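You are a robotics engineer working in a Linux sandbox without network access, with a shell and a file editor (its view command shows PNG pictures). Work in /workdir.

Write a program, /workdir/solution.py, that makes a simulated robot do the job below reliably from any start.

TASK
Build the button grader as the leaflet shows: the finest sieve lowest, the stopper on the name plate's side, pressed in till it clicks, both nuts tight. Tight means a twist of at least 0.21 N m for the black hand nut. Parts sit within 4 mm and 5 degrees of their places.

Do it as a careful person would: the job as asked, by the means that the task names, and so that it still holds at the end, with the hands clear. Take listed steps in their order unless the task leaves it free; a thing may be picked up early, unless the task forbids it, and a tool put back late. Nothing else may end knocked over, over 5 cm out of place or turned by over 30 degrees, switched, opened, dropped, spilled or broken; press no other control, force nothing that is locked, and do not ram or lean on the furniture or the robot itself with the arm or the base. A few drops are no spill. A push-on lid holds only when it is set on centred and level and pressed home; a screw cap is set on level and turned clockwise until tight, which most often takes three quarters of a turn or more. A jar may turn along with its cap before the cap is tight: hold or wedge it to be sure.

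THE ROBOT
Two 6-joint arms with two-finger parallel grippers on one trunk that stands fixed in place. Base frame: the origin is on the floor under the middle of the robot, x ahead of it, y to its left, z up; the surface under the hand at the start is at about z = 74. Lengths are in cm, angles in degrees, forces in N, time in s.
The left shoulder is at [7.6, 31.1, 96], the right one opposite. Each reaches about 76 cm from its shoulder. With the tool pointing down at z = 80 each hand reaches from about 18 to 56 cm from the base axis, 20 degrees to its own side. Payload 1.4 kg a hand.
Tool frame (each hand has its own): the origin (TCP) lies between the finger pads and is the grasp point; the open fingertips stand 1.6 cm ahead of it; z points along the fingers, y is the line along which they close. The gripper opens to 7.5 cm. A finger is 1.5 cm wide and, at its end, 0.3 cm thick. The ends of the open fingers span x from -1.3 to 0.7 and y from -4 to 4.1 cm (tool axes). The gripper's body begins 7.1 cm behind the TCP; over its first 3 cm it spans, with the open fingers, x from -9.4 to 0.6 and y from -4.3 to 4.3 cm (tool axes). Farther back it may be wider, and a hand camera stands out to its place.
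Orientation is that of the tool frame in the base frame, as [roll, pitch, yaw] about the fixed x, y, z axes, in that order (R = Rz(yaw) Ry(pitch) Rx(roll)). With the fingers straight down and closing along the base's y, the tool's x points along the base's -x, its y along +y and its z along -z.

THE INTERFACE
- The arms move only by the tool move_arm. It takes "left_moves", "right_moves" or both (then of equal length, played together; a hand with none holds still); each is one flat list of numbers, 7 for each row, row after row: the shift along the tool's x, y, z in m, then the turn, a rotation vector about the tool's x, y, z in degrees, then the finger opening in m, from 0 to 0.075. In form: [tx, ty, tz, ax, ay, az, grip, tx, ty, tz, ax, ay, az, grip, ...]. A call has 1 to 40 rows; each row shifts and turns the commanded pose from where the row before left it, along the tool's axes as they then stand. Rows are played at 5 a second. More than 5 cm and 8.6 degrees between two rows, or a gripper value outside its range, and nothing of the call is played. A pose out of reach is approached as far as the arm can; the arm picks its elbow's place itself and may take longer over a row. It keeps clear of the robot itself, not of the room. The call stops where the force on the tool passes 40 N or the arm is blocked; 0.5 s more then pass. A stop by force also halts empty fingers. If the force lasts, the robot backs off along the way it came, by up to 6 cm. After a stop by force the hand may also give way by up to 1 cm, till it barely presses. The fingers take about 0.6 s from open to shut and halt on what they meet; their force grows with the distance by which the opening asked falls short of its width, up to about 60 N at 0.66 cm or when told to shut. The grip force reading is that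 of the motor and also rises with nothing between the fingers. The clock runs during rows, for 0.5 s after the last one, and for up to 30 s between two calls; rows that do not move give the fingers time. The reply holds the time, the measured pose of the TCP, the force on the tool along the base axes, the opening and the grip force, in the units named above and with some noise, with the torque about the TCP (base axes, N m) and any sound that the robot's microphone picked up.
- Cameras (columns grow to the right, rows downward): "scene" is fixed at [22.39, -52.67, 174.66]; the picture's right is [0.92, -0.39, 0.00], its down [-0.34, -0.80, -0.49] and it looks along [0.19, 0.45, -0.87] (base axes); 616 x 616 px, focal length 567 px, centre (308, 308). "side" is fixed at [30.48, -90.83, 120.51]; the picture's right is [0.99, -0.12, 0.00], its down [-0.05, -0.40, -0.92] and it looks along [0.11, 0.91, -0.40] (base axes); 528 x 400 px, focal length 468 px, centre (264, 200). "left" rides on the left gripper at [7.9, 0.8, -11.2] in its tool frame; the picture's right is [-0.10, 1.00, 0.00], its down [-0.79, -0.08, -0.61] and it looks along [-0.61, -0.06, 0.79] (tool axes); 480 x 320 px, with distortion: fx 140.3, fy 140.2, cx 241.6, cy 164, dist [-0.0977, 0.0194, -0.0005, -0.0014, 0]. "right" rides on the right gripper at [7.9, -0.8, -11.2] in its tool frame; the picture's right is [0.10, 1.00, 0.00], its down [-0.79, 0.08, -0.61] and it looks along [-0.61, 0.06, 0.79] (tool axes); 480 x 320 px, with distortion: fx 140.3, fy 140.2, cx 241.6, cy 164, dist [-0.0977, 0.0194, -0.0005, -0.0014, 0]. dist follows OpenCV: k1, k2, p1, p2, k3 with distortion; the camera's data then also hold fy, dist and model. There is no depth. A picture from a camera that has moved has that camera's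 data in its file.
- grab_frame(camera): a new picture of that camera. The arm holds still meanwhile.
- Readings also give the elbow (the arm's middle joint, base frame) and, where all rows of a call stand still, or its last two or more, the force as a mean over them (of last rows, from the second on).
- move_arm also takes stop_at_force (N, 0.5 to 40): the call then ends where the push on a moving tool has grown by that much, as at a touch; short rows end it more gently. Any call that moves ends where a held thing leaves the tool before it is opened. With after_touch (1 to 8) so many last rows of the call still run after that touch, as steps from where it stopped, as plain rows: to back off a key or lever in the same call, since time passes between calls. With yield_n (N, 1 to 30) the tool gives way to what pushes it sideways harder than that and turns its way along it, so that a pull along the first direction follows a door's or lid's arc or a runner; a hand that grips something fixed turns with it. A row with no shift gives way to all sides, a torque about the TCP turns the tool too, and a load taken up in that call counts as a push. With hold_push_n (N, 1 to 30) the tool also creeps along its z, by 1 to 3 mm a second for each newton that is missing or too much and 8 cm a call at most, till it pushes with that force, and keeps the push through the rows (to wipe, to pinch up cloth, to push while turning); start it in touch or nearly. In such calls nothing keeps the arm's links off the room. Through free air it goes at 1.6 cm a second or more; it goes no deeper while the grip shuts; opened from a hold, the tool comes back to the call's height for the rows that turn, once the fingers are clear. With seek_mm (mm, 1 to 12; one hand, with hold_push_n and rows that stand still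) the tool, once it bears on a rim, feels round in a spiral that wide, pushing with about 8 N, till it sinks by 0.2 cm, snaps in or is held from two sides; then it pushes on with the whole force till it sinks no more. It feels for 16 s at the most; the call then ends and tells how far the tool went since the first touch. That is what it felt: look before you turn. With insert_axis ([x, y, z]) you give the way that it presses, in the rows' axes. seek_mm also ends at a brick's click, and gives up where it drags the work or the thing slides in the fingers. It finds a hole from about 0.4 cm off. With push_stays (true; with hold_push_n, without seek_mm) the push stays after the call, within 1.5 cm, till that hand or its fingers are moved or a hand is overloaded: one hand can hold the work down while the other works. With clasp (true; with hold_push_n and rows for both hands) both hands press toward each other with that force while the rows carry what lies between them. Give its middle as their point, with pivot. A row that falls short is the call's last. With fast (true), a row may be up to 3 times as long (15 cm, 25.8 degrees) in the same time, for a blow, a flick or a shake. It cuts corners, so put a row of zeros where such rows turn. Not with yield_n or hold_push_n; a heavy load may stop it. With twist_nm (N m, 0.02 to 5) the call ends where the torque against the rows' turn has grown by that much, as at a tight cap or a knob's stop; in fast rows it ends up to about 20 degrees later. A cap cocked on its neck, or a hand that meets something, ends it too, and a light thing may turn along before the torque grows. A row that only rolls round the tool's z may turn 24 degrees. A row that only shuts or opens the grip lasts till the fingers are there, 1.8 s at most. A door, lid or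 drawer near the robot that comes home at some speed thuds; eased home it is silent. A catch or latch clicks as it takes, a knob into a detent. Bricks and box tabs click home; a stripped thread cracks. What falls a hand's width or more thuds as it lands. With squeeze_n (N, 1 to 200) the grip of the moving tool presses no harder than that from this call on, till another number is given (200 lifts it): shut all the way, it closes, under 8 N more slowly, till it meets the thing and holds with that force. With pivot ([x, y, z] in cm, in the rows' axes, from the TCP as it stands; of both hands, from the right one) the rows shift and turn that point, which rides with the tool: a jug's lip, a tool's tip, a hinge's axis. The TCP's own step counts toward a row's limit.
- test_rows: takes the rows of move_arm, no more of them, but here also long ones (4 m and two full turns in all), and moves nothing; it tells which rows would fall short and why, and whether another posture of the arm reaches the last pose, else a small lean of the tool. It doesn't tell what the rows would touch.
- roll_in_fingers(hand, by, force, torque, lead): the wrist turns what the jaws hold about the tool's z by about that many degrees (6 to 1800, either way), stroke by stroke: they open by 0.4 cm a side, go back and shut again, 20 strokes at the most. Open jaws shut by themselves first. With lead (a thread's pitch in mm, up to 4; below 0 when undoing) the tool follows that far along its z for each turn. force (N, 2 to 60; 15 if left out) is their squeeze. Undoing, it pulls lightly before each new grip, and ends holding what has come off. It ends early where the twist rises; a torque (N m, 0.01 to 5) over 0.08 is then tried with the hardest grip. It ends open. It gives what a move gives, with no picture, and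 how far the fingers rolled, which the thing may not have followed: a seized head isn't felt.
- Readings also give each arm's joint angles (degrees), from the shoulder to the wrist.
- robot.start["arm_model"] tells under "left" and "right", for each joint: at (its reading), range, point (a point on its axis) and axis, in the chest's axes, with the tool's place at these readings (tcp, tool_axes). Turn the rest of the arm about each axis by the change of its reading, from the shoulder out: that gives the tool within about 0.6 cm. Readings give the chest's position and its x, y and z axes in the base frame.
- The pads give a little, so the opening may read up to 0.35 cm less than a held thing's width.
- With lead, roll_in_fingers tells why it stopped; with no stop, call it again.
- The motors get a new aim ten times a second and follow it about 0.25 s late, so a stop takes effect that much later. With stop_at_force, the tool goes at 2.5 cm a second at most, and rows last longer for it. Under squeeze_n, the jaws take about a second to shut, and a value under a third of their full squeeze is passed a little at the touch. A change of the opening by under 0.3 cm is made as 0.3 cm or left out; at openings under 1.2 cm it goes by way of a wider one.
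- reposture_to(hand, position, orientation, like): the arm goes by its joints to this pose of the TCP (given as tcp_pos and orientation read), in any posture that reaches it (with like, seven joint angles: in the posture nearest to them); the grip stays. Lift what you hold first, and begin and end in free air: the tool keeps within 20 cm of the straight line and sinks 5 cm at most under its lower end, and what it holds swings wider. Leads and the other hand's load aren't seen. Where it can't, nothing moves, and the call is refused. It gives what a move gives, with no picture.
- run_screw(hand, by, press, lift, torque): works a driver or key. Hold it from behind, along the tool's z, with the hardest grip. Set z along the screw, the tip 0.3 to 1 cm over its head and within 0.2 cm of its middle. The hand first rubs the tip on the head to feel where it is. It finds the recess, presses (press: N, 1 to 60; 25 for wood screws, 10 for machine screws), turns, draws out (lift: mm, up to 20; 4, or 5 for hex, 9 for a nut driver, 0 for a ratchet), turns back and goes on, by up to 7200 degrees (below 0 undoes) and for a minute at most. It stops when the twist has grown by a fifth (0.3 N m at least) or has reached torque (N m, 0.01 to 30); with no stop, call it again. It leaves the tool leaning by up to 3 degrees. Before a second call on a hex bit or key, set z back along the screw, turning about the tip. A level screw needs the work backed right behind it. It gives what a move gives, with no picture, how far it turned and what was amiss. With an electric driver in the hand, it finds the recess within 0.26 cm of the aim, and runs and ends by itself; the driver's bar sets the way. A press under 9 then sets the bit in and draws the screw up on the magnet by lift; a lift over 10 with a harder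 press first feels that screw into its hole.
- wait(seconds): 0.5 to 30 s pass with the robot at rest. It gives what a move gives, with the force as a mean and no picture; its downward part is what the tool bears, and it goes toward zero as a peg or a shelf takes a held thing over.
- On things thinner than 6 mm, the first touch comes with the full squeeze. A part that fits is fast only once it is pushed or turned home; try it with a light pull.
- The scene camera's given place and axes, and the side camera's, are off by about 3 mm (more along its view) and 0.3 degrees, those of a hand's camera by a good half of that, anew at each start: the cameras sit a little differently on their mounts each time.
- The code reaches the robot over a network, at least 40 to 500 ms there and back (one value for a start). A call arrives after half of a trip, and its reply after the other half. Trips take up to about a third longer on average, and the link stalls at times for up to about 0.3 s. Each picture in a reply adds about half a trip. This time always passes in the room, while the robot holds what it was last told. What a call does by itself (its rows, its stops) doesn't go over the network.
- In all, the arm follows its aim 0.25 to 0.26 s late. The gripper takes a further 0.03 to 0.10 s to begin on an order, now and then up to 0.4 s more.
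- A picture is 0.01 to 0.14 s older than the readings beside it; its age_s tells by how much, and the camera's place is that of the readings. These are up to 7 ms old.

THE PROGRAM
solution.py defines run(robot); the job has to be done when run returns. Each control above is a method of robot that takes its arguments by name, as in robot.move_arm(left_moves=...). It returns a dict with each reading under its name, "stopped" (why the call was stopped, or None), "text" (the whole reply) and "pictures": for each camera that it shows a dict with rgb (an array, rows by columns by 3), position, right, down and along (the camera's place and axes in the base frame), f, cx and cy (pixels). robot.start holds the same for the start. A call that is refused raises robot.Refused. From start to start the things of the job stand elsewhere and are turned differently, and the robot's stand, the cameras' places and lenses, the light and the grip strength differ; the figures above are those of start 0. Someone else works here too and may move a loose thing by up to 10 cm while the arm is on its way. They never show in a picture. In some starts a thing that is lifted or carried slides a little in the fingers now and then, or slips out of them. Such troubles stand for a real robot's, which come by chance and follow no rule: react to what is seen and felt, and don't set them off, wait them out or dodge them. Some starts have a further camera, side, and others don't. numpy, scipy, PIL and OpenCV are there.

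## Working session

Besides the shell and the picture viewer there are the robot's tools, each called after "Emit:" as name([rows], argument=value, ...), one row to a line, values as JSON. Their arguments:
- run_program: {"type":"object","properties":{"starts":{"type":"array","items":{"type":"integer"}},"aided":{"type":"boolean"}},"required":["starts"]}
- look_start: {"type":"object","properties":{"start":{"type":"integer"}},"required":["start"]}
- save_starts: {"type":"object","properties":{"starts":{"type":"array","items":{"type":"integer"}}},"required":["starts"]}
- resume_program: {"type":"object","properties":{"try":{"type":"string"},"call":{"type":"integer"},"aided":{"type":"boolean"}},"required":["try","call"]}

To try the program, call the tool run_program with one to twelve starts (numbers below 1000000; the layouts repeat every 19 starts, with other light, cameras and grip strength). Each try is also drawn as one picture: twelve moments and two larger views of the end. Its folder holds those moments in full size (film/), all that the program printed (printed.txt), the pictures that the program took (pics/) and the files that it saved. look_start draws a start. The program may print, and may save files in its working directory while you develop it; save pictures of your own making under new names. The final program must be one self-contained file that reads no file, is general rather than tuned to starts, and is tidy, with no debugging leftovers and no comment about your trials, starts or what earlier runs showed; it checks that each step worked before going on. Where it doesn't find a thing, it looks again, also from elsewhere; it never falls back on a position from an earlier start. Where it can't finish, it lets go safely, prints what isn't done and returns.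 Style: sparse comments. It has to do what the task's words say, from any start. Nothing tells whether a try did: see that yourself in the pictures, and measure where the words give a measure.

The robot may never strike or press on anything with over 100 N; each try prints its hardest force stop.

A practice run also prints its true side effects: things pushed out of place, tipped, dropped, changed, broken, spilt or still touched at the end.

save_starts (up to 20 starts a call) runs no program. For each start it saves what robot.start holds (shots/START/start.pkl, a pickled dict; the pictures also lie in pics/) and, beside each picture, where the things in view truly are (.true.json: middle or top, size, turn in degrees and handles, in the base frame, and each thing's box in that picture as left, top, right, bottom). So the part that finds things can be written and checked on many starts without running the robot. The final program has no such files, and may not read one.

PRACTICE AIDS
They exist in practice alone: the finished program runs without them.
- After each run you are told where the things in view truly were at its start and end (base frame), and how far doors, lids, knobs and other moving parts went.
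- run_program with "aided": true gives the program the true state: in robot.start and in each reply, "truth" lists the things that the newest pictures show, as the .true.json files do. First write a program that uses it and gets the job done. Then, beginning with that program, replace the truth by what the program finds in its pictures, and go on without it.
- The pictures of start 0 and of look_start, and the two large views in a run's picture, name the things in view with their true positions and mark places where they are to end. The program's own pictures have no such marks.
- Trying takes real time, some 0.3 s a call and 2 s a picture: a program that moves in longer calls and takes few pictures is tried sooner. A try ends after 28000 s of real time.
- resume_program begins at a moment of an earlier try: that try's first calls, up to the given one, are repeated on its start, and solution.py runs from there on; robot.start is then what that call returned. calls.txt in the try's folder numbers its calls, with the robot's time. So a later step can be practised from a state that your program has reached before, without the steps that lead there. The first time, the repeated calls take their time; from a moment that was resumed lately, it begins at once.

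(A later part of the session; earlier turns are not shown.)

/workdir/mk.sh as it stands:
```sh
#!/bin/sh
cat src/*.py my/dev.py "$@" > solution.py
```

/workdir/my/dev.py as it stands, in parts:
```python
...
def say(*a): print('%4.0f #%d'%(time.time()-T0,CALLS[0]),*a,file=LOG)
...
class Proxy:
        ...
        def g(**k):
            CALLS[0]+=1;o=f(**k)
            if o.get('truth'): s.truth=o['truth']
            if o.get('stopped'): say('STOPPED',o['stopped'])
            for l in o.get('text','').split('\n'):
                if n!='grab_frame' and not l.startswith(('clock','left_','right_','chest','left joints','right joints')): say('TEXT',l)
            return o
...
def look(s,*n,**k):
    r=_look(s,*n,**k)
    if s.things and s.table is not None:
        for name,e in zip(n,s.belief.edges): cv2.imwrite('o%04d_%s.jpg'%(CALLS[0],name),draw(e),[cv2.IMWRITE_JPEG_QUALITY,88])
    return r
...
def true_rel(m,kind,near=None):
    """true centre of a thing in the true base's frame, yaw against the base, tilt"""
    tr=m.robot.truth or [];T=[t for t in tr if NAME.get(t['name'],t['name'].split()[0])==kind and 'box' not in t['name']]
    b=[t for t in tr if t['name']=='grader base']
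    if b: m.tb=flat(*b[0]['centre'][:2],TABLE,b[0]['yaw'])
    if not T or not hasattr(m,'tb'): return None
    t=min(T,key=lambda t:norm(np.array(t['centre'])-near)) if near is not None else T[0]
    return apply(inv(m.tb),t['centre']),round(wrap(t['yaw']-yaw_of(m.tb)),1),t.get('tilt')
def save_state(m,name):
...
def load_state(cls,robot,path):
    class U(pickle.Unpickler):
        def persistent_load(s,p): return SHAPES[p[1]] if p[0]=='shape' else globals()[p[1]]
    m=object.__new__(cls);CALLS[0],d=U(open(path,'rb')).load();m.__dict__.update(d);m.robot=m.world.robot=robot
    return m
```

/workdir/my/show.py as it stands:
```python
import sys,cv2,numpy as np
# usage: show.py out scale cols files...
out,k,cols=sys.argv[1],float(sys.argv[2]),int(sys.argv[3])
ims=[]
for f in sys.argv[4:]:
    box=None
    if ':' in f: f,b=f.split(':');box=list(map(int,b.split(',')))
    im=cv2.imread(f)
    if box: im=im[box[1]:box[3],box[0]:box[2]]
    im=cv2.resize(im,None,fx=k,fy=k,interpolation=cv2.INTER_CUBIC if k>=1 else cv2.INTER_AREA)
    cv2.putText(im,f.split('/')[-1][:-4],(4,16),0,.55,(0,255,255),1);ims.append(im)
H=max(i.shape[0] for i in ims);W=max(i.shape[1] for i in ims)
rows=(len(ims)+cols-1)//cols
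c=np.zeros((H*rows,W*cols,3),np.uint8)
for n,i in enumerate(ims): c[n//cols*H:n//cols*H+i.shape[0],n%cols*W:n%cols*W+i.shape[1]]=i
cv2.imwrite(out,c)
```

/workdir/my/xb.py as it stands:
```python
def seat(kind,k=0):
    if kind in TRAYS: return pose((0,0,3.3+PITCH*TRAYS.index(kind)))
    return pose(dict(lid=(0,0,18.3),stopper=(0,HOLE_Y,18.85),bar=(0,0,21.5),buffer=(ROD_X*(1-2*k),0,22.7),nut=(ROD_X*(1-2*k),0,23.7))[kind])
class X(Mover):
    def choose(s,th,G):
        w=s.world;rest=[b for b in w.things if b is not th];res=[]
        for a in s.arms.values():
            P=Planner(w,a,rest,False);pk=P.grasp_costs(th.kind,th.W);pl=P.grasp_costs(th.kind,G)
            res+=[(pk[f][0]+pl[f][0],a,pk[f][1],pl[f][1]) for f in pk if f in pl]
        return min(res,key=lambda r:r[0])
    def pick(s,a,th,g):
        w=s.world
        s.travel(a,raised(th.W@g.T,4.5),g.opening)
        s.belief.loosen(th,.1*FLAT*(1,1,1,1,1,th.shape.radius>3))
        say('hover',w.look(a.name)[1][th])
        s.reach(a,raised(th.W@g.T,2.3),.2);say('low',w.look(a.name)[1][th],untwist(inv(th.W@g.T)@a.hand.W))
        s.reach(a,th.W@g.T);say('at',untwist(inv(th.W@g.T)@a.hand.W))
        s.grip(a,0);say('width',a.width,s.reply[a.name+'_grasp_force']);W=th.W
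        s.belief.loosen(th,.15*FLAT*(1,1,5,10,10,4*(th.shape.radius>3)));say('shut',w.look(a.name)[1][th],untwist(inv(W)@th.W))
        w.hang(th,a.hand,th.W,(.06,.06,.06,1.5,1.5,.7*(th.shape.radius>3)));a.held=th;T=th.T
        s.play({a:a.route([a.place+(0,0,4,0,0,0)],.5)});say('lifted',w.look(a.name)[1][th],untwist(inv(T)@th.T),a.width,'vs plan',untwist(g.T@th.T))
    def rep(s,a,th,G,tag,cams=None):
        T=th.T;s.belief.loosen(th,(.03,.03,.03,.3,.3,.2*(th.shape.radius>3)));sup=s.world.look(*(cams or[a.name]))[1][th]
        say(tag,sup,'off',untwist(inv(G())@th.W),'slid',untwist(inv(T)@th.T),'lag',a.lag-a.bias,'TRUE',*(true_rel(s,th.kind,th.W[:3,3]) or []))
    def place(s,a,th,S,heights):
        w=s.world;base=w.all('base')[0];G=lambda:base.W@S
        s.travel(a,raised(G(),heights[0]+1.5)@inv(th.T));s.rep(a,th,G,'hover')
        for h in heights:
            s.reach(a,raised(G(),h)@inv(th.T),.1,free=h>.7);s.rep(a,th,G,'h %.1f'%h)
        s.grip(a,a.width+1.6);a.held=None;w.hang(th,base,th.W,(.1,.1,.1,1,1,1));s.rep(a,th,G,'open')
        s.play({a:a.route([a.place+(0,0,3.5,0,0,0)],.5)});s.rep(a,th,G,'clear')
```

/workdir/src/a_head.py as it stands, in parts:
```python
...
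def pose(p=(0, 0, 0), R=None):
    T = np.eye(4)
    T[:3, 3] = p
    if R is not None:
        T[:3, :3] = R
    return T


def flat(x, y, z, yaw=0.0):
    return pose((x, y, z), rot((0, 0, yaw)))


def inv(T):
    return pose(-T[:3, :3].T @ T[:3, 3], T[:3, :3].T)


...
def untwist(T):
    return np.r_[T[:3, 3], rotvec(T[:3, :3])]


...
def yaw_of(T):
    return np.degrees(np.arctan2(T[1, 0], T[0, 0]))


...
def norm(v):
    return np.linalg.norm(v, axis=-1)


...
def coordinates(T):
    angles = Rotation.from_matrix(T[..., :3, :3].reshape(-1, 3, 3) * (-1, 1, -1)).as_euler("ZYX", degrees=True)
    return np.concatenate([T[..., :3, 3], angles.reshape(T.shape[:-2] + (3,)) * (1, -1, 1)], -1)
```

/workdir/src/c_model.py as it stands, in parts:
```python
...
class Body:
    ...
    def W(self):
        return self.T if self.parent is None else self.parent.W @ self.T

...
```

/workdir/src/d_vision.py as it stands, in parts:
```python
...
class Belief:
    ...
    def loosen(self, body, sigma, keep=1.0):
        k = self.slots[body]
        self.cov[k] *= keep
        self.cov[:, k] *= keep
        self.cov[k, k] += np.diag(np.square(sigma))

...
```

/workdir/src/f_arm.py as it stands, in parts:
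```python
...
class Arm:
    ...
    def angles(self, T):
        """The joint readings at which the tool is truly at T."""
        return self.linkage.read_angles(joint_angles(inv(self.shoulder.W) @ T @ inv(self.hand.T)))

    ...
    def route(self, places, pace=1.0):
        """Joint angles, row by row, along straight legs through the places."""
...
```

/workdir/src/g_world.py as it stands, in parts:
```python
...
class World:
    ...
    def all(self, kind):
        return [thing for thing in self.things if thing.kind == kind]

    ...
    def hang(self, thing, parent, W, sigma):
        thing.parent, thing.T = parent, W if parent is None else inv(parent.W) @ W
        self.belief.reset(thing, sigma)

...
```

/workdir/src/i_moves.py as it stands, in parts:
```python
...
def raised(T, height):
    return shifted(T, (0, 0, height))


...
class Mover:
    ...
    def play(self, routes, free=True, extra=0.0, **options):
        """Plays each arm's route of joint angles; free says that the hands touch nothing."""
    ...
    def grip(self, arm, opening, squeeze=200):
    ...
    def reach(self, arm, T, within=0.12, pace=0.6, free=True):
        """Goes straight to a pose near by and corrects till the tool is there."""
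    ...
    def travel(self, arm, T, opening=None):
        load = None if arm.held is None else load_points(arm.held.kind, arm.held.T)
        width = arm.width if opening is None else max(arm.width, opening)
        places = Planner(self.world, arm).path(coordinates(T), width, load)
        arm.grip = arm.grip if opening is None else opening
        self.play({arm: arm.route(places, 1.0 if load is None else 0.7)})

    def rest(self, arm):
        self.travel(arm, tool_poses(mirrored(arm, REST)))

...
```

```bash
cd /workdir && cut -c1-230 runs/010_start3/log.txt; cut -c1-230 runs/010_start9/log.txt | head -12; ls runs/010_start3 | tr '\n' ' '
```

```text
  50 #30 [('red', array([ 59.1, -16.5])), ('yellow', array([34.4, 30.5])), ('green', array([ 56.3, -39.6])), ('blue', array([33.7, 46.8])), ('base', array([45.4,  5.9])), ('white', array([59.5, 42. ])), ('lid', array([59.5, 25.6])
  50 #30 STATE survey
  50 #30 == bar left 2.2 (30, 0)
  55 #32 hover [123.   111.05]
  57 #35 low [128.   111.57] [-1.3   0.08 -1.99 -0.05 -0.11 -0.09]
  59 #40 at [ 0.03 -0.03  0.03  0.14  0.06  0.09]
  59 #42 width 2.14 56.1
  60 #43 shut [115.    82.11] [-0.07  0.02  0.   -0.01  0.02  0.21]
  62 #45 lifted [114.    81.58] [-0.01  0.   -0.   -0.4   0.26  0.02] 2.14 vs plan [-0.3  -0.05  0.15 -0.37  0.48  0.6 ]
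  62 #45 STATE bar_held
  66 #47 hover [114.    79.55] off [ 0.26 -0.01  5.07  0.17 -0.47  0.3 ] slid [ 0.01  0.    0.01 -0.04 -0.16 -0.14] lag [ 0.31  0.77 -1.01  0.59 -0.61  0.47] TRUE [-0.3  0.  27.2] 1.0 1
  70 #53 h 3.8 [114.    77.91] off [ 0.1   0.14  3.73  0.44  0.03 -0.25] slid [ 0.01  0.01  0.01  0.16  0.12 -0.06] lag [-0.14  0.74 -1.    0.39 -0.46  0.34] TRUE [-0.2 -0.1 25.8] 0.0 1
  72 #58 h 3.5 [115.    79.84] off [-0.09  0.09  3.43  0.13  0.18 -0.43] slid [ 0.    0.    0.01  0.03  0.05 -0.05] lag [-0.23 -0.71  0.64 -0.46 -0.42  0.33] TRUE [ 0.1 -0.1 25.5] 0.0 1
  76 #64 h 2.9 [115.    79.89] off [-0.03 -0.12  3.03 -0.05  0.06  0.23] slid [-0.   -0.    0.03 -0.02  0.17 -0.03] lag [-0.01  0.54  1.47 -0.57  0.37 -0.31] TRUE [ 0.   0.1 25.1] 1.0 0
  78 #67 h 2.2 [115.    79.46] off [-0.02 -0.06  2.14  0.01 -0.01  0.13] slid [ 0.    0.   -0.    0.01  0.   -0.03] lag [-0.31 -0.71  0.64 -0.39  0.4  -0.37] TRUE [ 0.   0.1 24.1] 1.0 0
  80 #69 h 0.8 [103.    71.66] off [-0.02 -0.05  0.84 -0.48  0.17 -0.29] slid [-0.    0.01 -0.01 -0.13  0.03 -0.02] lag [-0.37 -0.66  0.64 -0.4   0.17  0.3 ] TRUE [ 0.   0.1 22.9] 0.0 0
  83 #75 h -0.1 [100.    73.76] off [-0.09 -0.08 -0.   -0.16  0.13  0.14] slid [ 0.    0.   -0.02  0.07 -0.09 -0.04] lag [-0.26  0.71  0.76 -0.23  0.46  0.72] TRUE [ 0.1  0.1 22.1] 1.0 0
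  85 #78 open [124.    98.66] off [-0.09 -0.09 -0.02 -0.07  0.02  0.14] slid [ 0.01 -0.   -0.    0.09 -0.11  0.14] lag [-0.26  0.61  0.9  -0.34  0.5   0.56] TRUE [ 0.1  0.1 22.1] 1.0 0
  86 #80 clear [114.    90.57] off [-0.06 -0.09 -0.02  0.04  0.08  0.19] slid [ 0.03  0.   -0.    0.11  0.06  0.05] lag [-0.13  0.78 -0.17  0.42  0.48  0.33] TRUE [ 0.1  0.1 22.1] 1.0 0
  86 #80 == buffer right 3.2 30
  90 #83 hover [38.   34.22]
  92 #85 low [41.  34.1] [-1.15  0.15 -2.03 -0.16  0.41 -0.22]
  93 #89 at [-0.1   0.04 -0.03 -0.11 -0.1  -0.06]
  94 #91 width 1.45 55.7
  95 #92 shut [25.    9.58] [ 0.1   0.06  0.   -0.    0.01  0.  ]
  98 #94 lifted [24.    9.67] [ 0.01 -0.    0.01  0.11  0.36  0.  ] 1.45 vs plan [ 0.03  0.13 -0.05  0.17  0.49 -0.11]
  98 #94 STATE buffer_held
 105 #96 hover [24.    8.16] off [ 0.   -0.01  4.26 -0.28  0.15 -0.05] slid [-0.    0.   -0.01 -0.06  0.22 -0.  ] lag [ 0.38  0.68 -0.45  0.33 -0.33  0.52] TRUE [ 9.4  0.3 27.5] 26.0 0
 108 #102 h 2.6 [23.    9.76] off [ 0.05 -0.06  2.68 -0.29  0.46  0.  ] slid [ 0.   -0.   -0.01 -0.1   0.45 -0.  ] lag [-0.18  0.59 -0.4  -0.51 -0.43  0.44] TRUE [ 9.4  0.3 25.9] 26.0 0
 112 #108 h 2.3 [23.    7.22] off [ 0.02 -0.1   2.26 -0.2  -0.01  0.17] slid [ 0.    0.   -0.   -0.08  0.16  0.  ] lag [ 0.23  0.72 -0.7   0.52 -0.59  0.54] TRUE [ 9.5  0.4 25.5] 27.0 1
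 117 #114 h 1.7 [23.   10.23] off [-0.01  0.06  2.01 -0.59 -0.28 -0.03] slid [-0.   -0.   -0.01 -0.12  0.19 -0.  ] lag [ 0.32 -0.33  0.27 -0.16 -0.5  -0.21] TRUE [ 9.5  0.2 25.3] 26.0 1
 123 #120 h 1.0 [23.    9.62] off [ 0.07  0.03  1.97 -0.91 -0.68  0.01] slid [ 0.    0.   -0.   -0.18  0.21  0.  ] lag [ 0.28  1.01  0.83 -0.54 -0.53 -0.45] TRUE [ 9.4  0.2 25.3] 26.0 2
 127 #126 h -0.1 [23.    8.62] off [ 0.25 -0.04  1.99 -1.65 -2.35  0.08] slid [ 0.01 -0.    0.   -0.1   0.2  -0.  ] lag [ 0.43  2.74  1.16  0.56 -1.5  -0.53] TRUE [ 9.4  0.3 25.3] 27.0 4
 130 #129 open [19.    3.65] off [-0.66 -0.02 -2.41  1.77  2.92 -0.66] slid [-0.  0.  0. -0.  0. -0.] lag [ 0.43 -1.38 -0.52  0.41  0.61 -0.52] TRUE [ 9.4  1.  23.7] -15.0 90
 131 #131 clear [17.    3.49] off [-0.66 -0.02 -2.41  1.77  2.92 -0.66] slid [ 0. -0.  0.  0.  0.  0.] lag [ 0.01  0.15 -1.39  0.85  0.92 -0.27] TRUE [ 9.4  1.  23.7] -15.0 90
 131 #131 == nut right 0.3 25
 135 #133 hover [63.   47.84]
 137 #139 low [68.   49.96] [-1.24 -0.06 -2.07  0.07 -0.02 -0.01]
 138 #141 at [ 0.04 -0.03  0.08  0.02 -0.03 -0.28]
 139 #143 width 2.87 56.0
 140 #144 shut [55.   41.61] [ 0.22 -0.08  0.01  0.01  0.01 -0.  ]
 142 #146 lifted [55.   40.91] [ 0.    0.    0.    0.27  0.17 -0.  ] 2.87 vs plan [-0.03 -0.07  0.03  0.4   0.64 -0.24]
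 142 #146 STATE nut_held
 148 #148 hover [55.   36.78] off [-0.01  0.15  3.04 -0.06 -0.12 -0.1 ] slid [ 0.    0.    0.   -0.05 -0.17  0.  ] lag [-0.38  0.69 -0.63  0.4   0.53 -0.64] TRUE [ 9.   0.  27.6] 150.0 1
 153 #155 1.6 [82.   46.47] off [ 0.1  -0.08  1.73 -0.26 -0.23 -0.02] slid [ 0.01 -0.   -0.   -0.04 -0.1   0.  ] lag [-0.09  0.67  0.78 -0.49 -0.17 -0.16] TRUE [ 9.2  0.1 26.2] 150.0 1
 153 #155 STATE nut
 157 #158 1.0 [82.   46.89] off [-0.01  0.03  1.05  0.15 -0.33  0.12] slid [ 0.01 -0.   -0.    0.06 -0.02 -0.  ] lag [-0.05 -0.12 -0.1   0.16  0.32  0.44] TRUE [ 9.2  0.  25.6] 150.0 0
 160 #161 0.5 [82.   47.72] off [ 0.14 -0.04  0.95  0.04 -0.85 -0.21] slid [-0.   -0.01 -0.    0.06 -0.04 -0.  ] lag [ 0.19  0.89  0.73 -0.17 -0.23  0.29] TRUE [ 9.2  0.1 25.5] 150.0 1
  44 #30 [('red', array([47.1, -7.5])), ('yellow', array([31.9, 34.7])), ('green', array([ 55.5, -25. ])), ('blue', array([28.1, 54.2])), ('black', array([33. , -6.8])), ('base', array([44.2, 13.8])), ('white', array([60.7, 53.7])
  44 #30 STATE survey
  44 #30 == bar left 6.0 (-5, 2)
  49 #32 hover [152.   134.08]
  51 #35 low [154.  123.9] [ 0.12  0.05 -2.46 -0.18 -0.    0.05]
  52 #38 at [-0.06 -0.07 -0.02  0.29 -0.02  0.06]
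  53 #40 width 2.14 56.7
  54 #41 shut [87.   80.36] [-0.04  0.05  0.01  0.    0.   -0.12]
  56 #43 lifted [88.   81.27] [-0.01 -0.01  0.    0.    0.12  0.1 ] 2.14 vs plan [-0.05 -0.01 -0.02 -0.18 -0.01  0.  ]
  56 #43 STATE bar_held
  57 #43 Traceback (most recent call last):
  File "solution.py", line 1170, in run
bar_held.pkl buffer_held.pkl calls.txt film film.png log.txt nut.pkl nut_held.pkl o0032_left.jpg o0035_left.jpg o0043_left.jpg o0045_left.jpg o0047_left.jpg o0053_left.jpg o0058_left.jpg o0064_left.jpg o0067_left.jpg o0069_left.jpg o0075_left.jpg o0078_left.jpg o0080_left.jpg o0083_right.jpg o0085_right.jpg o0092_right.jpg o0094_right.jpg o0096_right.jpg o0102_right.jpg o0108_right.jpg o0114_right.jpg o0120_right.jpg o0126_right.jpg o0129_right.jpg o0131_right.jpg o0133_right.jpg o0139_right.jpg o0144_right.jpg o0146_right.jpg o0148_right.jpg o0155_right.jpg o0155_scene.jpg o0158_right.jpg o0158_scene.jpg o0161_right.jpg o0161_scene.jpg pics printed.txt solution.py survey.pkl 
```

```bash
cd /workdir/runs/010_start3 && python3 ../../my/show.py /tmp/a.png 1.6 3 o0085_right.jpg:330,230,650,520 o0092_right.jpg:330,230,650,520 o0108_right.jpg:330,230,650,520 o0144_right.jpg:330,230,650,520 o0155_right.jpg:330,230,650,520 o0161_right.jpg:330,230,650,520; ls pics | tail -30 | tr '\n' ' '
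```

```text
142_right.json 142_right.png 149_right.json 149_right.png 152_right.json 152_right.png 154_right.json 154_right.png 157_right.json 157_right.png 163_right.json 163_right.png 169_right.json 169_right.png 171_right.json 171_right.png 173_right.json 173_right.png 180_right.json 180_right.png 181_scene.json 181_scene.png 183_right.json 183_right.png 184_scene.json 184_scene.png 186_right.json 186_right.png 187_scene.json 187_scene.png 
```

View /tmp/a.png

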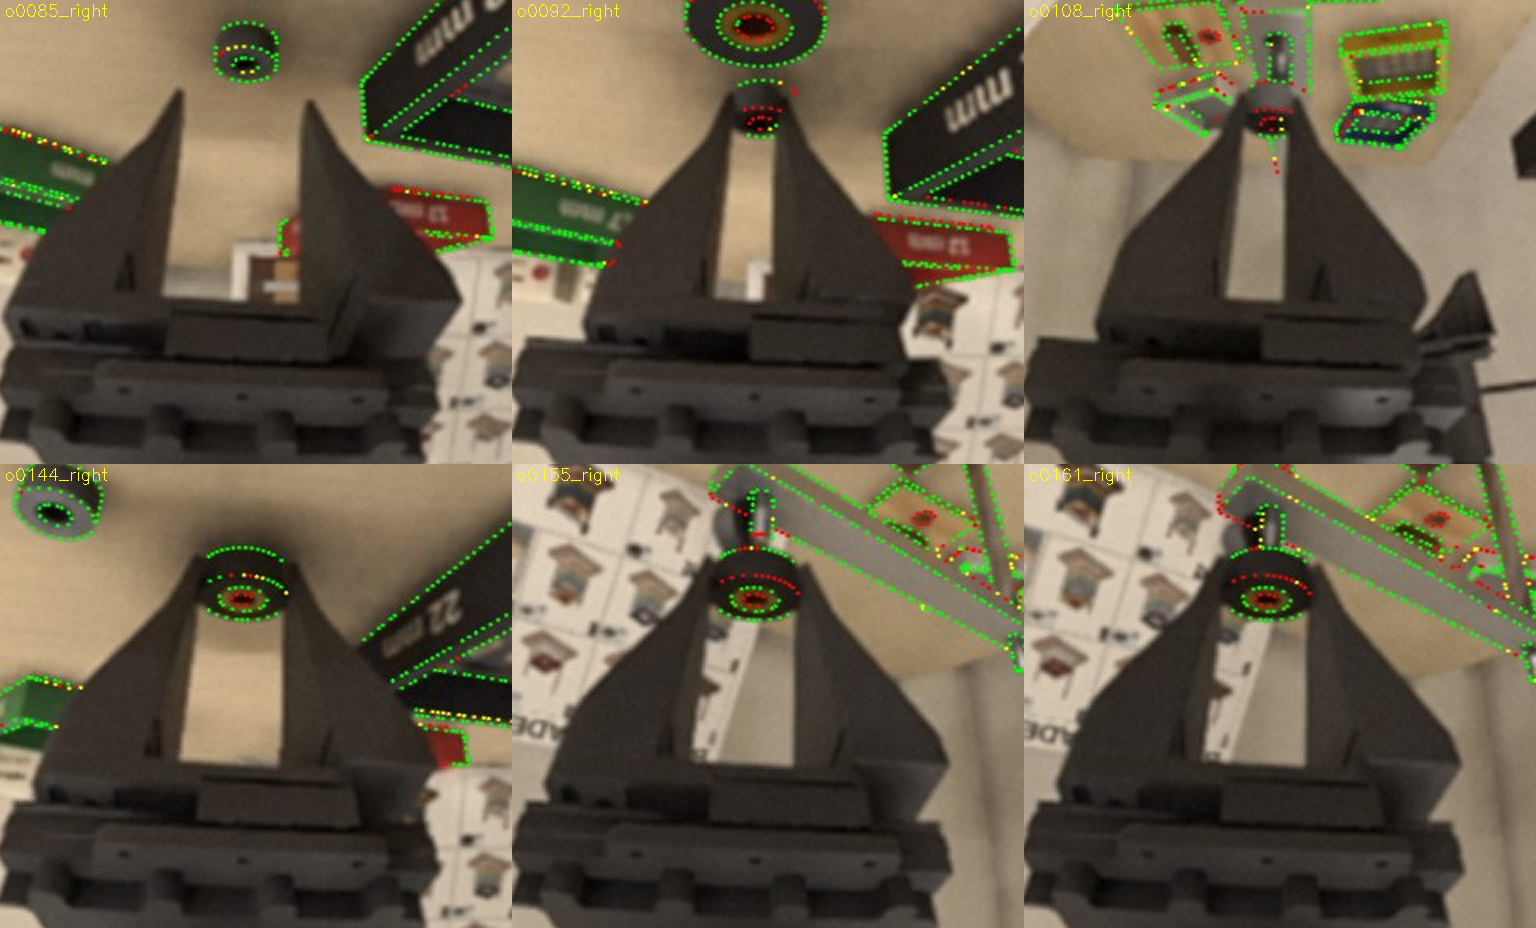

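```bash
cd /workdir && sed -i "s/s.grip(a,0);say('width'/s.grip(a,0,6 if th.kind=='buffer' else 200);say('width'/" my/xb.py && cat > my/x4.py <<'EOF'
def about(P,angle): return pose(P)@flat(0,0,0,angle)@pose(-np.asarray(P))
def run(robot):
    m=load_state(X,Proxy(robot),'/workdir/runs/010_start3/bar_held.pkl');w=m.world
    try:
        base=w.all('base')[0];last=a=m.arms['left'];m.place(a,a.held,m.S,(3.8,3.5,2.2,.8,-.15));m.rest(a);save_state(m,'bar');last=None
        for kind,k,hs in (('buffer',0,(2.6,2.3,1.5,-.15)),('nut',0,(1.6,1.0,.5))):
            th=min(w.all(kind),key=lambda t:norm(t.W[:2,3]-(40,-25)));c,a,g,g2=m.choose(th,base.W@seat(kind,k));say('==',kind,a.name,round(c,1),g.family)
            m.pick(a,th,g);S=seat(kind,k)@g2.T@inv(g.T);m.S=S;save_state(m,kind+'_held')
            if kind!='nut': m.place(a,th,S,hs)
            else:
                G=lambda:base.W@S
                m.travel(a,raised(G(),3)@inv(th.T));m.rep(a,th,G,'hover');m.reach(a,raised(G(),1.6)@inv(th.T),.08);m.rep(a,th,G,'1.6',[a.name,'scene']);m.S=S;save_state(m,'nut')
                for d in range(-90,91,10): say(d,a.angles(about(G()[:3,3],d)@a.hand.W),coordinates(about(G()[:3,3],d)@a.hand.W)[3])
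    except Exception: say(traceback.format_exc());print(traceback.format_exc())
EOF
./mk.sh my/xb.py my/x4.py; sed -n 44,47p runs/010_start3/calls.txt | cut -c1-150
```

```text
44 105.1 s move_arm
45 105.3 s grab_frame
46 113.0 s move_arm
47 113.2 s grab_frame
```

Emit:
resume_program(try="010_start3", call=45, aided=true)

```text
start 3: the program ran to its end; ended at 244 s after 96 calls; force stops 0; side effects: gr nut1 is still touched; picture: runs/011_start3/film.png
truly, at the start (base frame, cm): grader base middle [45.7, 6.4, 86.4], turned -90.0 degrees; white catch pan middle [59.8, 42.5, 75.5], turned -62.0 degrees; red sieve middle [59.4, -15.9, 75.5], turned 171.0 degrees; yellow sieve middle [34.6, 30.9, 75.5], turned -76.0 degrees; green sieve middle [56.6, -39.0, 75.5], turned -39.0 degrees; blue sieve middle [34.0, 47.2, 75.5], turned 167.0 degrees; black sieve middle [37.3, -16.2, 75.5], turned -11.0 degrees; wooden lid middle [59.8, 26.1, 75.5], turned -84.0 degrees; cross bar middle [30.2, 10.8, 74.6], turned -63.0 degrees; rubber buffer middle [40.6, -27.4, 74.5], turned -148.0 degrees; rubber buffer middle [32.6, -33.6, 74.5], turned 17.0 degrees; orange stopper middle [39.9, -47.0, 75.1], turned -104.0 degrees; black hand nut middle [27.3, -29.6, 74.8], turned -136.0 degrees; black hand nut middle [35.1, -28.1, 74.8], turned 30.0 degrees
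truly, at the end (base frame, cm): grader base middle [45.7, 6.4, 86.4], turned -90.0 degrees; white catch pan middle [59.8, 42.5, 75.5], turned -62.0 degrees; red sieve middle [59.4, -15.9, 75.5], turned 171.0 degrees; yellow sieve middle [34.6, 30.9, 75.5], turned -76.0 degrees; green sieve middle [56.6, -39.0, 75.5], turned -39.0 degrees; blue sieve middle [34.0, 47.2, 75.5], turned 167.0 degrees; black sieve middle [37.3, -16.2, 75.5], turned -11.0 degrees; wooden lid middle [59.8, 26.1, 75.5], turned -84.0 degrees; cross bar middle [45.7, 6.4, 96.1], turned -90.0 degrees; rubber buffer middle [45.8, -2.8, 97.2], turned -63.0 degrees; rubber buffer middle [32.6, -33.6, 74.5], turned 17.0 degrees; orange stopper middle [39.9, -47.0, 75.1], turned -104.0 degrees; black hand nut middle [27.3, -29.6, 74.8], turned -136.0 degrees; black hand nut middle [45.8, -2.8, 100.0], turned 60.0 degrees; leaflet middle [79.5, -4.0, 87.3], turned -85.0 degrees
```

```bash
cd /workdir && cut -c1-230 runs/011_start3/log.txt; tail -3 runs/011_start3/calls.txt
```

```text
  30 #47 hover [114.    78.52] off [ 0.27 -0.1   5.02  0.16 -0.44  0.27] slid [ 0.01  0.    0.01 -0.21 -0.12 -0.11] lag [ 0.28  0.55 -0.68  0.37 -0.57  0.4 ] TRUE [-0.3  0.1 27.1] 1.0 1
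  34 #53 h 3.8 [114.    80.43] off [-0.06 -0.03  4.15 -0.17  0.24 -0.32] slid [ 0.01  0.    0.01  0.27 -0.01 -0.06] lag [ 0.09  0.7  -0.36  0.33 -0.49  0.36] TRUE [ 0.   0.  26.2] 0.0 0
  37 #59 h 3.5 [115.    78.28] off [ 0.05 -0.03  3.22  0.28 -0.11  0.31] slid [-0.01 -0.    0.03  0.1   0.24 -0.02] lag [-0.18 -0.7   0.41 -0.25  0.38 -0.31] TRUE [-0.1  0.  25.2] 1.0 1
  39 #62 h 2.2 [115.    78.61] off [-0.04  0.08  2.16 -0.    0.36  0.01] slid [-0.    0.    0.02  0.13  0.15 -0.04] lag [-0.28 -0.47  0.2  -0.12 -0.09 -0.05] TRUE [ 0.  -0.1 24.2] 0.0 0
  41 #64 h 0.8 [102.  69.] off [-0.01  0.04  0.72  0.24 -0.13  0.04] slid [ 0.    0.01 -0.02 -0.02 -0.02 -0.04] lag [-0.35 -0.81  0.8  -0.57  0.47  0.19] TRUE [ 0.   0.  22.7] 0.0 1
  44 #70 h -0.1 [102.    67.22] off [-0.03  0.05  0.03 -0.05  0.07 -0.09] slid [ 0.    0.01 -0.02 -0.01 -0.08 -0.04] lag [-0.15  0.81 -0.23  0.19  0.55  0.5 ] TRUE [ 0.   0.  22.1] 0.0 0
  46 #73 open [129.    93.94] off [-0.03  0.04  0.01 -0.06  0.08 -0.24] slid [ 0.01  0.01 -0.05  0.07  0.    0.04] lag [-0.15  0.75 -0.07  0.07  0.57  0.28] TRUE [ 0.   0.  22.1] 0.0 0
  47 #75 clear [116.    95.21] off [ 0.01  0.03 -0.01 -0.05  0.15 -0.14] slid [ 0.04 -0.01 -0.02  0.01  0.07  0.1 ] lag [-0.02  0.9  -0.5   0.62  0.51  0.35] TRUE [ 0.   0.  22.1] 0.0 0
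  49 #76 STATE bar
  49 #76 == buffer right 2.4 30
  51 #78 hover [37.   32.39]
  52 #80 low [41.   34.23] [-1.11  0.03 -2.07 -0.1   0.16 -0.11]
  53 #82 at [ 0.06 -0.   -0.08 -0.03  0.23  0.03]
  55 #84 width 1.92 7.3
  56 #85 shut [29.   13.54] [ 0.02 -0.1  -0.    0.    0.01  0.  ]
  58 #87 lifted [29.   12.06] [ 0.01 -0.02 -0.    0.17  0.48  0.  ] 1.92 vs plan [-0.11  0.05 -0.06  0.16  1.07  0.31]
  58 #87 STATE buffer_held
  65 #89 hover [29.   11.74] off [ 0.1  -0.07  4.31 -0.55  0.34  0.18] slid [-0.   -0.01 -0.01 -0.21  0.35 -0.  ] lag [ 0.37  0.5  -0.12  0.17 -0.25  0.57] TRUE [ 9.2  0.3 27.5] 26.0 1
  69 #95 h 2.6 [29.   14.02] off [-0.06  0.06  2.63 -0.3   0.1   0.01] slid [-0.   -0.   -0.01 -0.27  0.04 -0.  ] lag [-0.26  0.72 -0.62  0.38  0.52 -0.44] TRUE [ 9.4  0.1 25.9] 26.0 1
  73 #101 h 2.3 [29.   11.69] off [-0.01  0.01  2.49 -0.47 -0.11  0.16] slid [-0.   -0.   -0.01 -0.29  0.02 -0.  ] lag [-0.35  0.75 -0.55  0.36  0.5  -0.21] TRUE [ 9.3  0.2 25.7] 26.0 1
  77 #107 h 1.5 [30.   11.79] off [ 0.03  0.03  1.5  -0.06  0.01  0.2 ] slid [ 0.   -0.02  0.   -0.19  0.03 -0.  ] lag [-0.32 -0.14 -0.55  0.34 -0.62  0.6 ] TRUE [ 9.3  0.1 24.7] 26.0 1
  82 #113 h -0.1 [25.   6.1] off [ 0.04  0.02 -0.01 -0.09 -0.12  0.16] slid [-0.    0.   -0.   -0.03  0.    0.  ] lag [-0.31 -0.84  1.28 -0.91 -0.58  0.6 ] TRUE [ 9.2  0.2 23.2] 26.0 1
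  85 #116 open [37.    7.48] off [ 0.04  0.05 -0.03 -0.09 -0.21  0.09] slid [-0. -0. -0.  0. -0. -0.] lag [-0.31 -0.64  0.88 -0.61 -0.63  0.5 ] TRUE [ 9.2  0.1 23.2] 27.0 0
  86 #118 clear [35.   10.98] off [ 0.04 -0.02 -0.03  0.   -0.14  0.09] slid [ 0.01 -0.07  0.    0.09  0.07 -0.  ] lag [-0.37  0.6  -0.16  0.13 -0.05  0.03] TRUE [ 9.2  0.1 23.2] 27.0 0
  86 #118 == nut right 0.3 25
  89 #120 hover [62.   46.71]
  92 #126 low [67.   53.33] [-0.74 -0.08 -1.99  0.27 -0.05  0.12]
  92 #127 at [ 0.06  0.07  0.04 -0.31  0.03 -0.1 ]
  94 #129 width 2.89 56.1
  95 #130 shut [55.   42.21] [-0.02 -0.02  0.    0.    0.01 -0.  ]
  97 #132 lifted [55.   40.52] [ 0.    0.   -0.    0.08  0.35 -0.  ] 2.89 vs plan [ 0.08 -0.09  0.13 -0.05  0.21 -0.38]
  97 #132 STATE nut_held
 103 #134 hover [55.  39.1] off [ 0.06  0.15  3.04  0.   -0.2  -0.17] slid [ 0.    0.   -0.   -0.05 -0.07  0.  ] lag [-0.38  0.65 -0.53  0.38  0.49 -0.65] TRUE [ 9.   0.1 27.5] 150.0 1
 108 #141 1.6 [81.   49.98] off [-0.06 -0.04  1.51 -0.03  0.23  0.08] slid [ 0.02 -0.01 -0.01  0.04 -0.09  0.  ] lag [ 0.02 -0.04  0.61 -0.5   0.14 -0.4 ] TRUE [ 9.2  0.1 26. ] 150.0 0
 108 #141 STATE nut
 108 #141 -90 [ 38.63  57.84  13.55 111.34 -23.8   96.55] -59.149172827819854
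 108 #141 -80 [ 38.66  57.13  13.54 107.45 -24.02  85.67] -49.14917282781984
 108 #141 -70 [ 38.56  56.44  13.54 103.52 -23.43  74.66] -39.14917282781984
 108 #141 -60 [ 38.32  55.79  13.54  99.73 -22.03  63.67] -29.14917282781985
 108 #141 -50 [ 37.94  49.08  26.09  89.82 -19.84  52.82] -19.14917282781985
 108 #141 -40 [ 37.44  42.82  37.9   80.72 -16.95  42.17] -9.149172827819847
 108 #141 -30 [ 36.81  39.2   44.51  74.82 -13.46  31.77] 0.8508271721801534
 108 #141 -20 [36.1  36.83 48.77 70.72 -9.49 21.6 ] 10.850827172180148
 108 #141 -10 [35.31 35.38 51.36 68.14 -5.17 11.62] 20.85082717218015
 108 #141 0 [34.48 34.74 52.52 66.96 -0.65  1.75] 30.850827172180143
 108 #141 10 [33.65 34.85 52.34 67.13  3.93 -8.09] 40.85082717218016
 108 #141 20 [ 32.83  35.74  50.81  68.68   8.41 -18.01] 50.850827172180146
 108 #141 30 [ 32.06  37.44  47.8   71.66  12.65 -28.09] 60.85082717218016
 108 #141 40 [ 31.38  40.14  42.98  76.22  16.5  -38.39] 70.85082717218015
 108 #141 50 [ 30.8   44.28  35.4   82.8   19.83 -48.96] 80.85082717218013
 108 #141 60 [ 30.34  53.16  18.32  94.78  22.53 -59.79] 90.85082717218015
 108 #141 70 [ 30.01  56.11  13.54 100.87  24.48 -70.84] 100.85082717218015
 108 #141 80 [ 29.82  56.79  13.54 104.78  25.63 -82.  ] 110.85082717218016
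 108 #141 90 [ 29.77  57.5   13.54 108.77  25.96 -93.13] 120.85082717218015
139 243.5 s move_arm
140 243.7 s grab_frame
141 243.9 s grab_frame
```

```bash
cd /workdir && cat > my/x5.py <<'EOF'
def about(P,angle): return pose(P)@flat(0,0,0,angle)@pose(-np.asarray(P))
def run(robot):
    m=load_state(X,Proxy(robot),'/workdir/runs/011_start3/nut.pkl');w=m.world
    try:
        base=w.all('base')[0];a=m.arms['right'];th=a.held;S=m.S
        def arc(T0,d0,d1,z0,z1,free,**o):
            n=int(abs(d1-d0)/7)+1;P=(base.W@S)[:3,3]
            m.play({a:[a.angles(raised(about(P,d)@T0,z)) for d,z in zip(np.linspace(d0,d1,n+1)[1:],np.linspace(z0,z1,n+1)[1:])]},free,**o)
        G=lambda:base.W@S
        T0=G()@inv(th.T);arc(T0,0,45,1.6,1.6,True);S=S@flat(0,0,0,45)
        m.rep(a,th,G,'start');m.reach(a,raised(G(),1.4)@inv(th.T),.06);m.rep(a,th,G,'1.4')
        m.play({a:a.route([coordinates(raised(G(),.6)@inv(th.T))],.15)},False);m.rep(a,th,G,'0.6');say(m.reply['text'])
        T0=G()@inv(th.T)
        for d in (0,-30,-60):
            arc(T0,d,d-30,.6,.6,False);m.rep(a,th,G,'turn');say(a.torque)
        save_state(m,'first')
        for k in range(6):
            h=untwist(inv(G())@th.W)[2]
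            m.grip(a,4.2);m.rep(a,th,G,'open');arc(T0,-90,0,h,h,True);m.reach(a,raised(T0,h),.1);m.grip(a,0);say('w',a.width)
            arc(T0,0,-90,h-.1,h-.2,False);m.rep(a,th,G,'turn');say(a.torque)
    except Exception: say(traceback.format_exc());print(traceback.format_exc())
EOF
./mk.sh my/xb.py my/x5.py
```

```text
(no output)
```

Emit:
resume_program(try="011_start3", call=141, aided=true)

```text
start 3: the program ran to its end; ended at 374 s after 90 calls; force stops 0; side effects: gr nut1 is still touched; picture: runs/012_start3/film.png
truly, at the start (base frame, cm): grader base middle [45.7, 6.4, 86.4], turned -90.0 degrees; white catch pan middle [59.8, 42.5, 75.5], turned -62.0 degrees; red sieve middle [59.4, -15.9, 75.5], turned 171.0 degrees; yellow sieve middle [34.6, 30.9, 75.5], turned -76.0 degrees; green sieve middle [56.6, -39.0, 75.5], turned -39.0 degrees; blue sieve middle [34.0, 47.2, 75.5], turned 167.0 degrees; black sieve middle [37.3, -16.2, 75.5], turned -11.0 degrees; wooden lid middle [59.8, 26.1, 75.5], turned -84.0 degrees; cross bar middle [30.2, 10.8, 74.6], turned -63.0 degrees; rubber buffer middle [40.6, -27.4, 74.5], turned -148.0 degrees; rubber buffer middle [32.6, -33.6, 74.5], turned 17.0 degrees; orange stopper middle [39.9, -47.0, 75.1], turned -104.0 degrees; black hand nut middle [27.3, -29.6, 74.8], turned -136.0 degrees; black hand nut middle [35.1, -28.1, 74.8], turned 30.0 degrees
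truly, at the end (base frame, cm): grader base middle [45.7, 6.4, 86.4], turned -90.0 degrees; white catch pan middle [59.8, 42.5, 75.5], turned -62.0 degrees; red sieve middle [59.4, -15.9, 75.5], turned 171.0 degrees; yellow sieve middle [34.6, 30.9, 75.5], turned -76.0 degrees; green sieve middle [56.6, -39.0, 75.5], turned -39.0 degrees; blue sieve middle [34.0, 47.2, 75.5], turned 167.0 degrees; black sieve middle [37.3, -16.2, 75.5], turned -11.0 degrees; wooden lid middle [59.8, 26.1, 75.5], turned -84.0 degrees; cross bar middle [45.7, 6.4, 96.1], turned -90.0 degrees; rubber buffer middle [45.8, -2.9, 97.2], turned -64.0 degrees; rubber buffer middle [32.6, -33.6, 74.5], turned 17.0 degrees; orange stopper middle [39.9, -47.0, 75.1], turned -104.0 degrees; black hand nut middle [27.3, -29.6, 74.8], turned -136.0 degrees; black hand nut middle [45.8, -2.8, 99.0], turned -162.0 degrees; leaflet middle [79.5, -4.0, 87.3], turned -85.0 degrees
```

```bash
cd /workdir && cut -c1-230 runs/012_start3/log.txt | sed 's/slid \[[^]]*\]//'
```

```text
  62 #143 start [55.   37.01] off [-0.1   0.07  1.68 -0.04 -0.22 -0.13]  lag [-0.38  0.92 -0.96  0.52  0.51 -0.5 ] TRUE [ 9.3 -0.1 26.2] -165.0 0
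  67 #149 1.4 [55.   37.28] off [ 0.03 -0.16  1.49 -0.46 -0.25 -0.38]  lag [ 0.13 -0.63 -0.68 -0.28 -0.41  0.33] TRUE [ 9.2  0.2 26. ] -165.0 0
  69 #151 0.6 [55.   32.76] off [ 0.04 -0.01  0.73 -0.28 -0.21  0.02]  lag [ 0.32 -0.53  0.67 -0.4   0.69 -0.47] TRUE [ 9.2  0.1 25.2] -165.0 0
  69 #151 clock: 255.0
left_tcp_pos: [24.43, 43.07, 100.5]
left_orientation: [178.6, 9.7, -176.4]
left_contact_force: [0.8, 0.6, -0.1]
left_torque: [-0.03, -0.06, 0.01]
left_gripper_width: 3.74
left_grasp_force: 0.2
left_joint angles: [-32.6, -9.8, 0.0, 106.9, 73.8, 86.5, -28.6]
left_elbow: [3.89, 28.69, 121.98]
right_tcp_pos: [45.7, -3.02, 100.55]
right_orientation: [-179.1, 26.2, -101.8]
right_contact_force: [6.2, 2.5, 4.4]
right_torque: [-0.07, 0.13, -0.05]
right_gripper_width: 2.87
right_grasp_force: 55.6
right_joint angles: [31.5, 40.7, 0.0, 43.8, 76.3, 71.9, -43.5]
right_elbow: [22.4, -19.99, 115.99]
right joints allow a turn about the tool's z of: [170.0, -70.0]
chest position: [-0.01, -0.01, 96.01]
chest axes: [[1.0, 0.0, 0.0], [0.0, 1.0, 0.0], [0.0, 0.0, 1.0]]
  72 #153 turn [55.   33.67] off [  0.02  -0.02   0.69  -0.17  -0.09 -29.44]  lag [ 0.38 -0.71  0.87 -0.57 -0.56  1.  ] TRUE [ 9.2  0.1 25.2] 166.0 0
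  72 #153 [-0.05 -0.13  0.05]
  75 #155 turn [55.   34.05] off [  0.02  -0.07   0.67  -0.27  -0.14 -59.84]  lag [ 0.38  0.75 -0.67  0.47 -0.27  0.71] TRUE [ 9.2  0.1 25.2] 135.0 0
  75 #155 [-0.22  0.09  0.05]
  78 #157 turn [55.   35.56] off [ -0.    -0.09   0.65  -0.46  -0.39 -89.61]  lag [ 0.24  1.1  -1.34  1.06  0.04  0.84] TRUE [ 9.2  0.1 25.2] 106.0 0
  78 #157 [-0.06  0.06  0.11]
  78 #157 STATE first
  81 #160 open [69.   46.26] off [  0.02  -0.14   0.65  -0.35  -0.46 -89.54]  lag [ 0.24  1.05 -1.19  1.07  0.07  1.01] TRUE [ 9.2  0.1 25.2] 104.0 0
  84 #167 w 2.89
  88 #169 turn [54.   35.26] off [ -0.    -0.09   0.59   0.43   0.14 -89.78]  lag [ 0.38  0.69 -0.35  0.17 -0.62  0.71] TRUE [ 9.2  0.1 25.1] 14.0 0
  88 #169 [0.06 0.01 0.1 ]
  91 #172 open [68.   46.75] off [  0.01  -0.12   0.61   0.41  -0.07 -89.77]  lag [ 0.38  0.7  -0.34  0.15 -0.63  0.76] TRUE [ 9.2  0.1 25.1] 13.0 0
  95 #180 w 2.89
  99 #182 turn [54.   10.74] off [  0.01  -0.09   0.24   0.67   0.47 -89.96]  lag [ 0.38  0.11  0.18 -0.24 -0.78  0.57] TRUE [ 9.2  0.1 25.1] -77.0 0
  99 #182 [0.23 0.06 0.13]
 102 #185 open [68.   33.12] off [  0.04  -0.23   0.39   0.52   0.23 -90.  ]  lag [ 0.38  0.35 -0.26  0.24 -0.62  0.62] TRUE [ 9.2  0.1 25.1] -76.0 0
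 106 #193 w 2.89
 110 #195 turn [54.   28.97] off [ -0.    -0.27   0.43  -0.03  -0.42 -90.07]  lag [ 0.38  1.03 -0.93  0.57 -0.13  0.53] TRUE [ 9.2  0.1 25.1] -166.0 0
 110 #195 [ 0.09 -0.08  0.05]
 112 #198 open [68.   48.45] off [  0.03  -0.26   0.48   0.32  -0.46 -90.06]  lag [ 0.38  1.06 -0.95  0.63 -0.19  0.53] TRUE [ 9.2  0.1 25.1] -164.0 0
 116 #206 w 2.87
 120 #208 turn [54.    9.45] off [ -0.    -0.58   1.14  -1.04  -1.27 -89.32]  lag [0.35 0.94 0.01 0.58 0.74 1.46] TRUE [ 9.2  0.1 25.1] 106.0 0
 120 #208 [-0.06 -0.16  0.13]
 122 #211 open [68.   12.72] off [ -0.02  -0.57   1.16  -1.13  -1.33 -89.3 ]  lag [ 0.35  1.15 -0.25  0.72  0.94  1.55] TRUE [ 9.2  0.1 25.1] 106.0 0
 126 #219 w 2.87
 129 #221 turn [54.    6.72] off [  0.01  -0.14   1.26   0.79  -0.2  -89.71]  lag [ 0.38  1.12 -1.32  0.76 -0.71  0.74] TRUE [ 9.2  0.1 25. ] 17.0 0
 129 #221 [ 0.   -0.05  0.05]
 132 #224 open [68.   10.89] off [  0.    -0.13   1.27   0.78  -0.2  -89.64]  lag [ 0.38  1.16 -1.33  0.76 -0.75  0.87] TRUE [ 9.2  0.1 25. ] 17.0 0
 135 #229 w 2.87
 139 #231 turn [53.    7.99] off [  0.    -0.19   1.46   0.47  -0.52 -89.44]  lag [ 0.38  1.78 -2.36  1.55 -0.4   1.05] TRUE [ 9.2  0.1 25. ] -72.0 0
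 139 #231 [ 0.02 -0.01  0.07]
```

```bash
cd /workdir && cat > my/x6.py <<'EOF'
def about(P,angle): return pose(P)@flat(0,0,0,angle)@pose(-np.asarray(P))
def run(robot):
    m=load_state(X,Proxy(robot),'/workdir/runs/012_start3/first.pkl');w=m.world
    try:
        base=w.all('base')[0];a=m.arms['right'];th=a.held
        Tend=inv(base.W@seat('nut',0))@th.W; h=Tend[2,3]; ang=yaw_of(Tend); H=inv(th.T); H=pose((0,0,0),H[:3,:3]*0+np.eye(3))@H
        a.held=None;w.hang(th,base,base.W@seat('nut',0)@flat(0,0,h,ang),(.01,.01,.05,.1,.1,0))
        def T(d,z=0): return th.W@flat(0,0,z,d)@H
        def arc(d0,d1,free,step=7,**o):
            n=int(abs(d1-d0)/step)+1
            m.play({a:[a.angles(T(d)) for d in np.linspace(d0,d1,n+1)[1:]]},free,**o)
        for k in range(27):
            m.grip(a,4.2);arc(0,90,True)
            m.belief.loosen(th,(0,0,.04,0,0,0))
            if k%3==0: sup=w.look(a.name)[1][th]
            m.reach(a,T(90),.15);m.grip(a,0,15);wd=a.width
            arc(90,0,False)
            r=m.robot.grab_frame(camera='right')
            say(k,sup,'h %.2f'%(th.T[2,3]-23.7),wd,m.reply['right_grasp_force'],'tq',a.torque,'lag',a.lag-a.bias,'off',untwist(inv(T(0))@a.hand.W),'TRUE',*true_rel(m,'nut',th.W[:3,3]))
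            if k in(15,17,19,21,23,26): m.H=H;save_state(m,'s%d'%k)
    except Exception: say(traceback.format_exc());print(traceback.format_exc())
EOF
./mk.sh my/xb.py my/x6.py
```

```text
(no output)
```

Emit:
resume_program(try="012_start3", call=157, aided=true)

```text
start 3: the program ran to its end; ended at 668 s after 253 calls; force stops 0; side effects: none; picture: runs/013_start3/film.png
truly, at the start (base frame, cm): grader base middle [45.7, 6.4, 86.4], turned -90.0 degrees; white catch pan middle [59.8, 42.5, 75.5], turned -62.0 degrees; red sieve middle [59.4, -15.9, 75.5], turned 171.0 degrees; yellow sieve middle [34.6, 30.9, 75.5], turned -76.0 degrees; green sieve middle [56.6, -39.0, 75.5], turned -39.0 degrees; blue sieve middle [34.0, 47.2, 75.5], turned 167.0 degrees; black sieve middle [37.3, -16.2, 75.5], turned -11.0 degrees; wooden lid middle [59.8, 26.1, 75.5], turned -84.0 degrees; cross bar middle [30.2, 10.8, 74.6], turned -63.0 degrees; rubber buffer middle [40.6, -27.4, 74.5], turned -148.0 degrees; rubber buffer middle [32.6, -33.6, 74.5], turned 17.0 degrees; orange stopper middle [39.9, -47.0, 75.1], turned -104.0 degrees; black hand nut middle [27.3, -29.6, 74.8], turned -136.0 degrees; black hand nut middle [35.1, -28.1, 74.8], turned 30.0 degrees
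truly, at the end (base frame, cm): grader base middle [45.7, 6.4, 86.4], turned -90.0 degrees; white catch pan middle [59.8, 42.5, 75.5], turned -62.0 degrees; red sieve middle [59.4, -15.9, 75.5], turned 171.0 degrees; yellow sieve middle [34.6, 30.9, 75.5], turned -76.0 degrees; green sieve middle [56.6, -39.0, 75.5], turned -39.0 degrees; blue sieve middle [34.0, 47.2, 75.5], turned 167.0 degrees; black sieve middle [37.3, -16.2, 75.5], turned -11.0 degrees; wooden lid middle [59.8, 26.1, 75.5], turned -84.0 degrees; cross bar middle [45.6, 6.4, 96.1], turned -90.0 degrees; rubber buffer middle [45.7, -2.9, 97.2], turned -64.0 degrees; rubber buffer middle [32.6, -33.6, 74.5], turned 17.0 degrees; orange stopper middle [39.9, -47.0, 75.1], turned -104.0 degrees; black hand nut middle [27.3, -29.6, 74.8], turned -136.0 degrees; black hand nut middle [45.8, -2.8, 98.5], turned 84.0 degrees; leaflet middle [79.5, -4.0, 87.3], turned -85.0 degrees
Traceback (most recent call last):
  File "solution.py", line 1178, in run
    arc(90,0,False)
    ~~~^^^^^^^^^^^^
  File "solution.py", line 1172, in arc
    m.play({a:[a.angles(T(d)) for d in np.linspace(d0,d1,n+1)[1:]]},free,**o)
    ~~~~~~^^^^^^^^^^^^^^^^^^^^^^^^^^^^^^^^^^^^^^^^^^^^^^^^^^^^^^^^^^^^^^^^^^^
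  File "solution.py", line 1023, in play
    raise Trouble(f"a move was stopped: {reply['stopped']}")
<run_path>.Trouble: a move was stopped: stopped in row 13 (right hand): the held thing left the tool; the commanded pose is now the measured one
```

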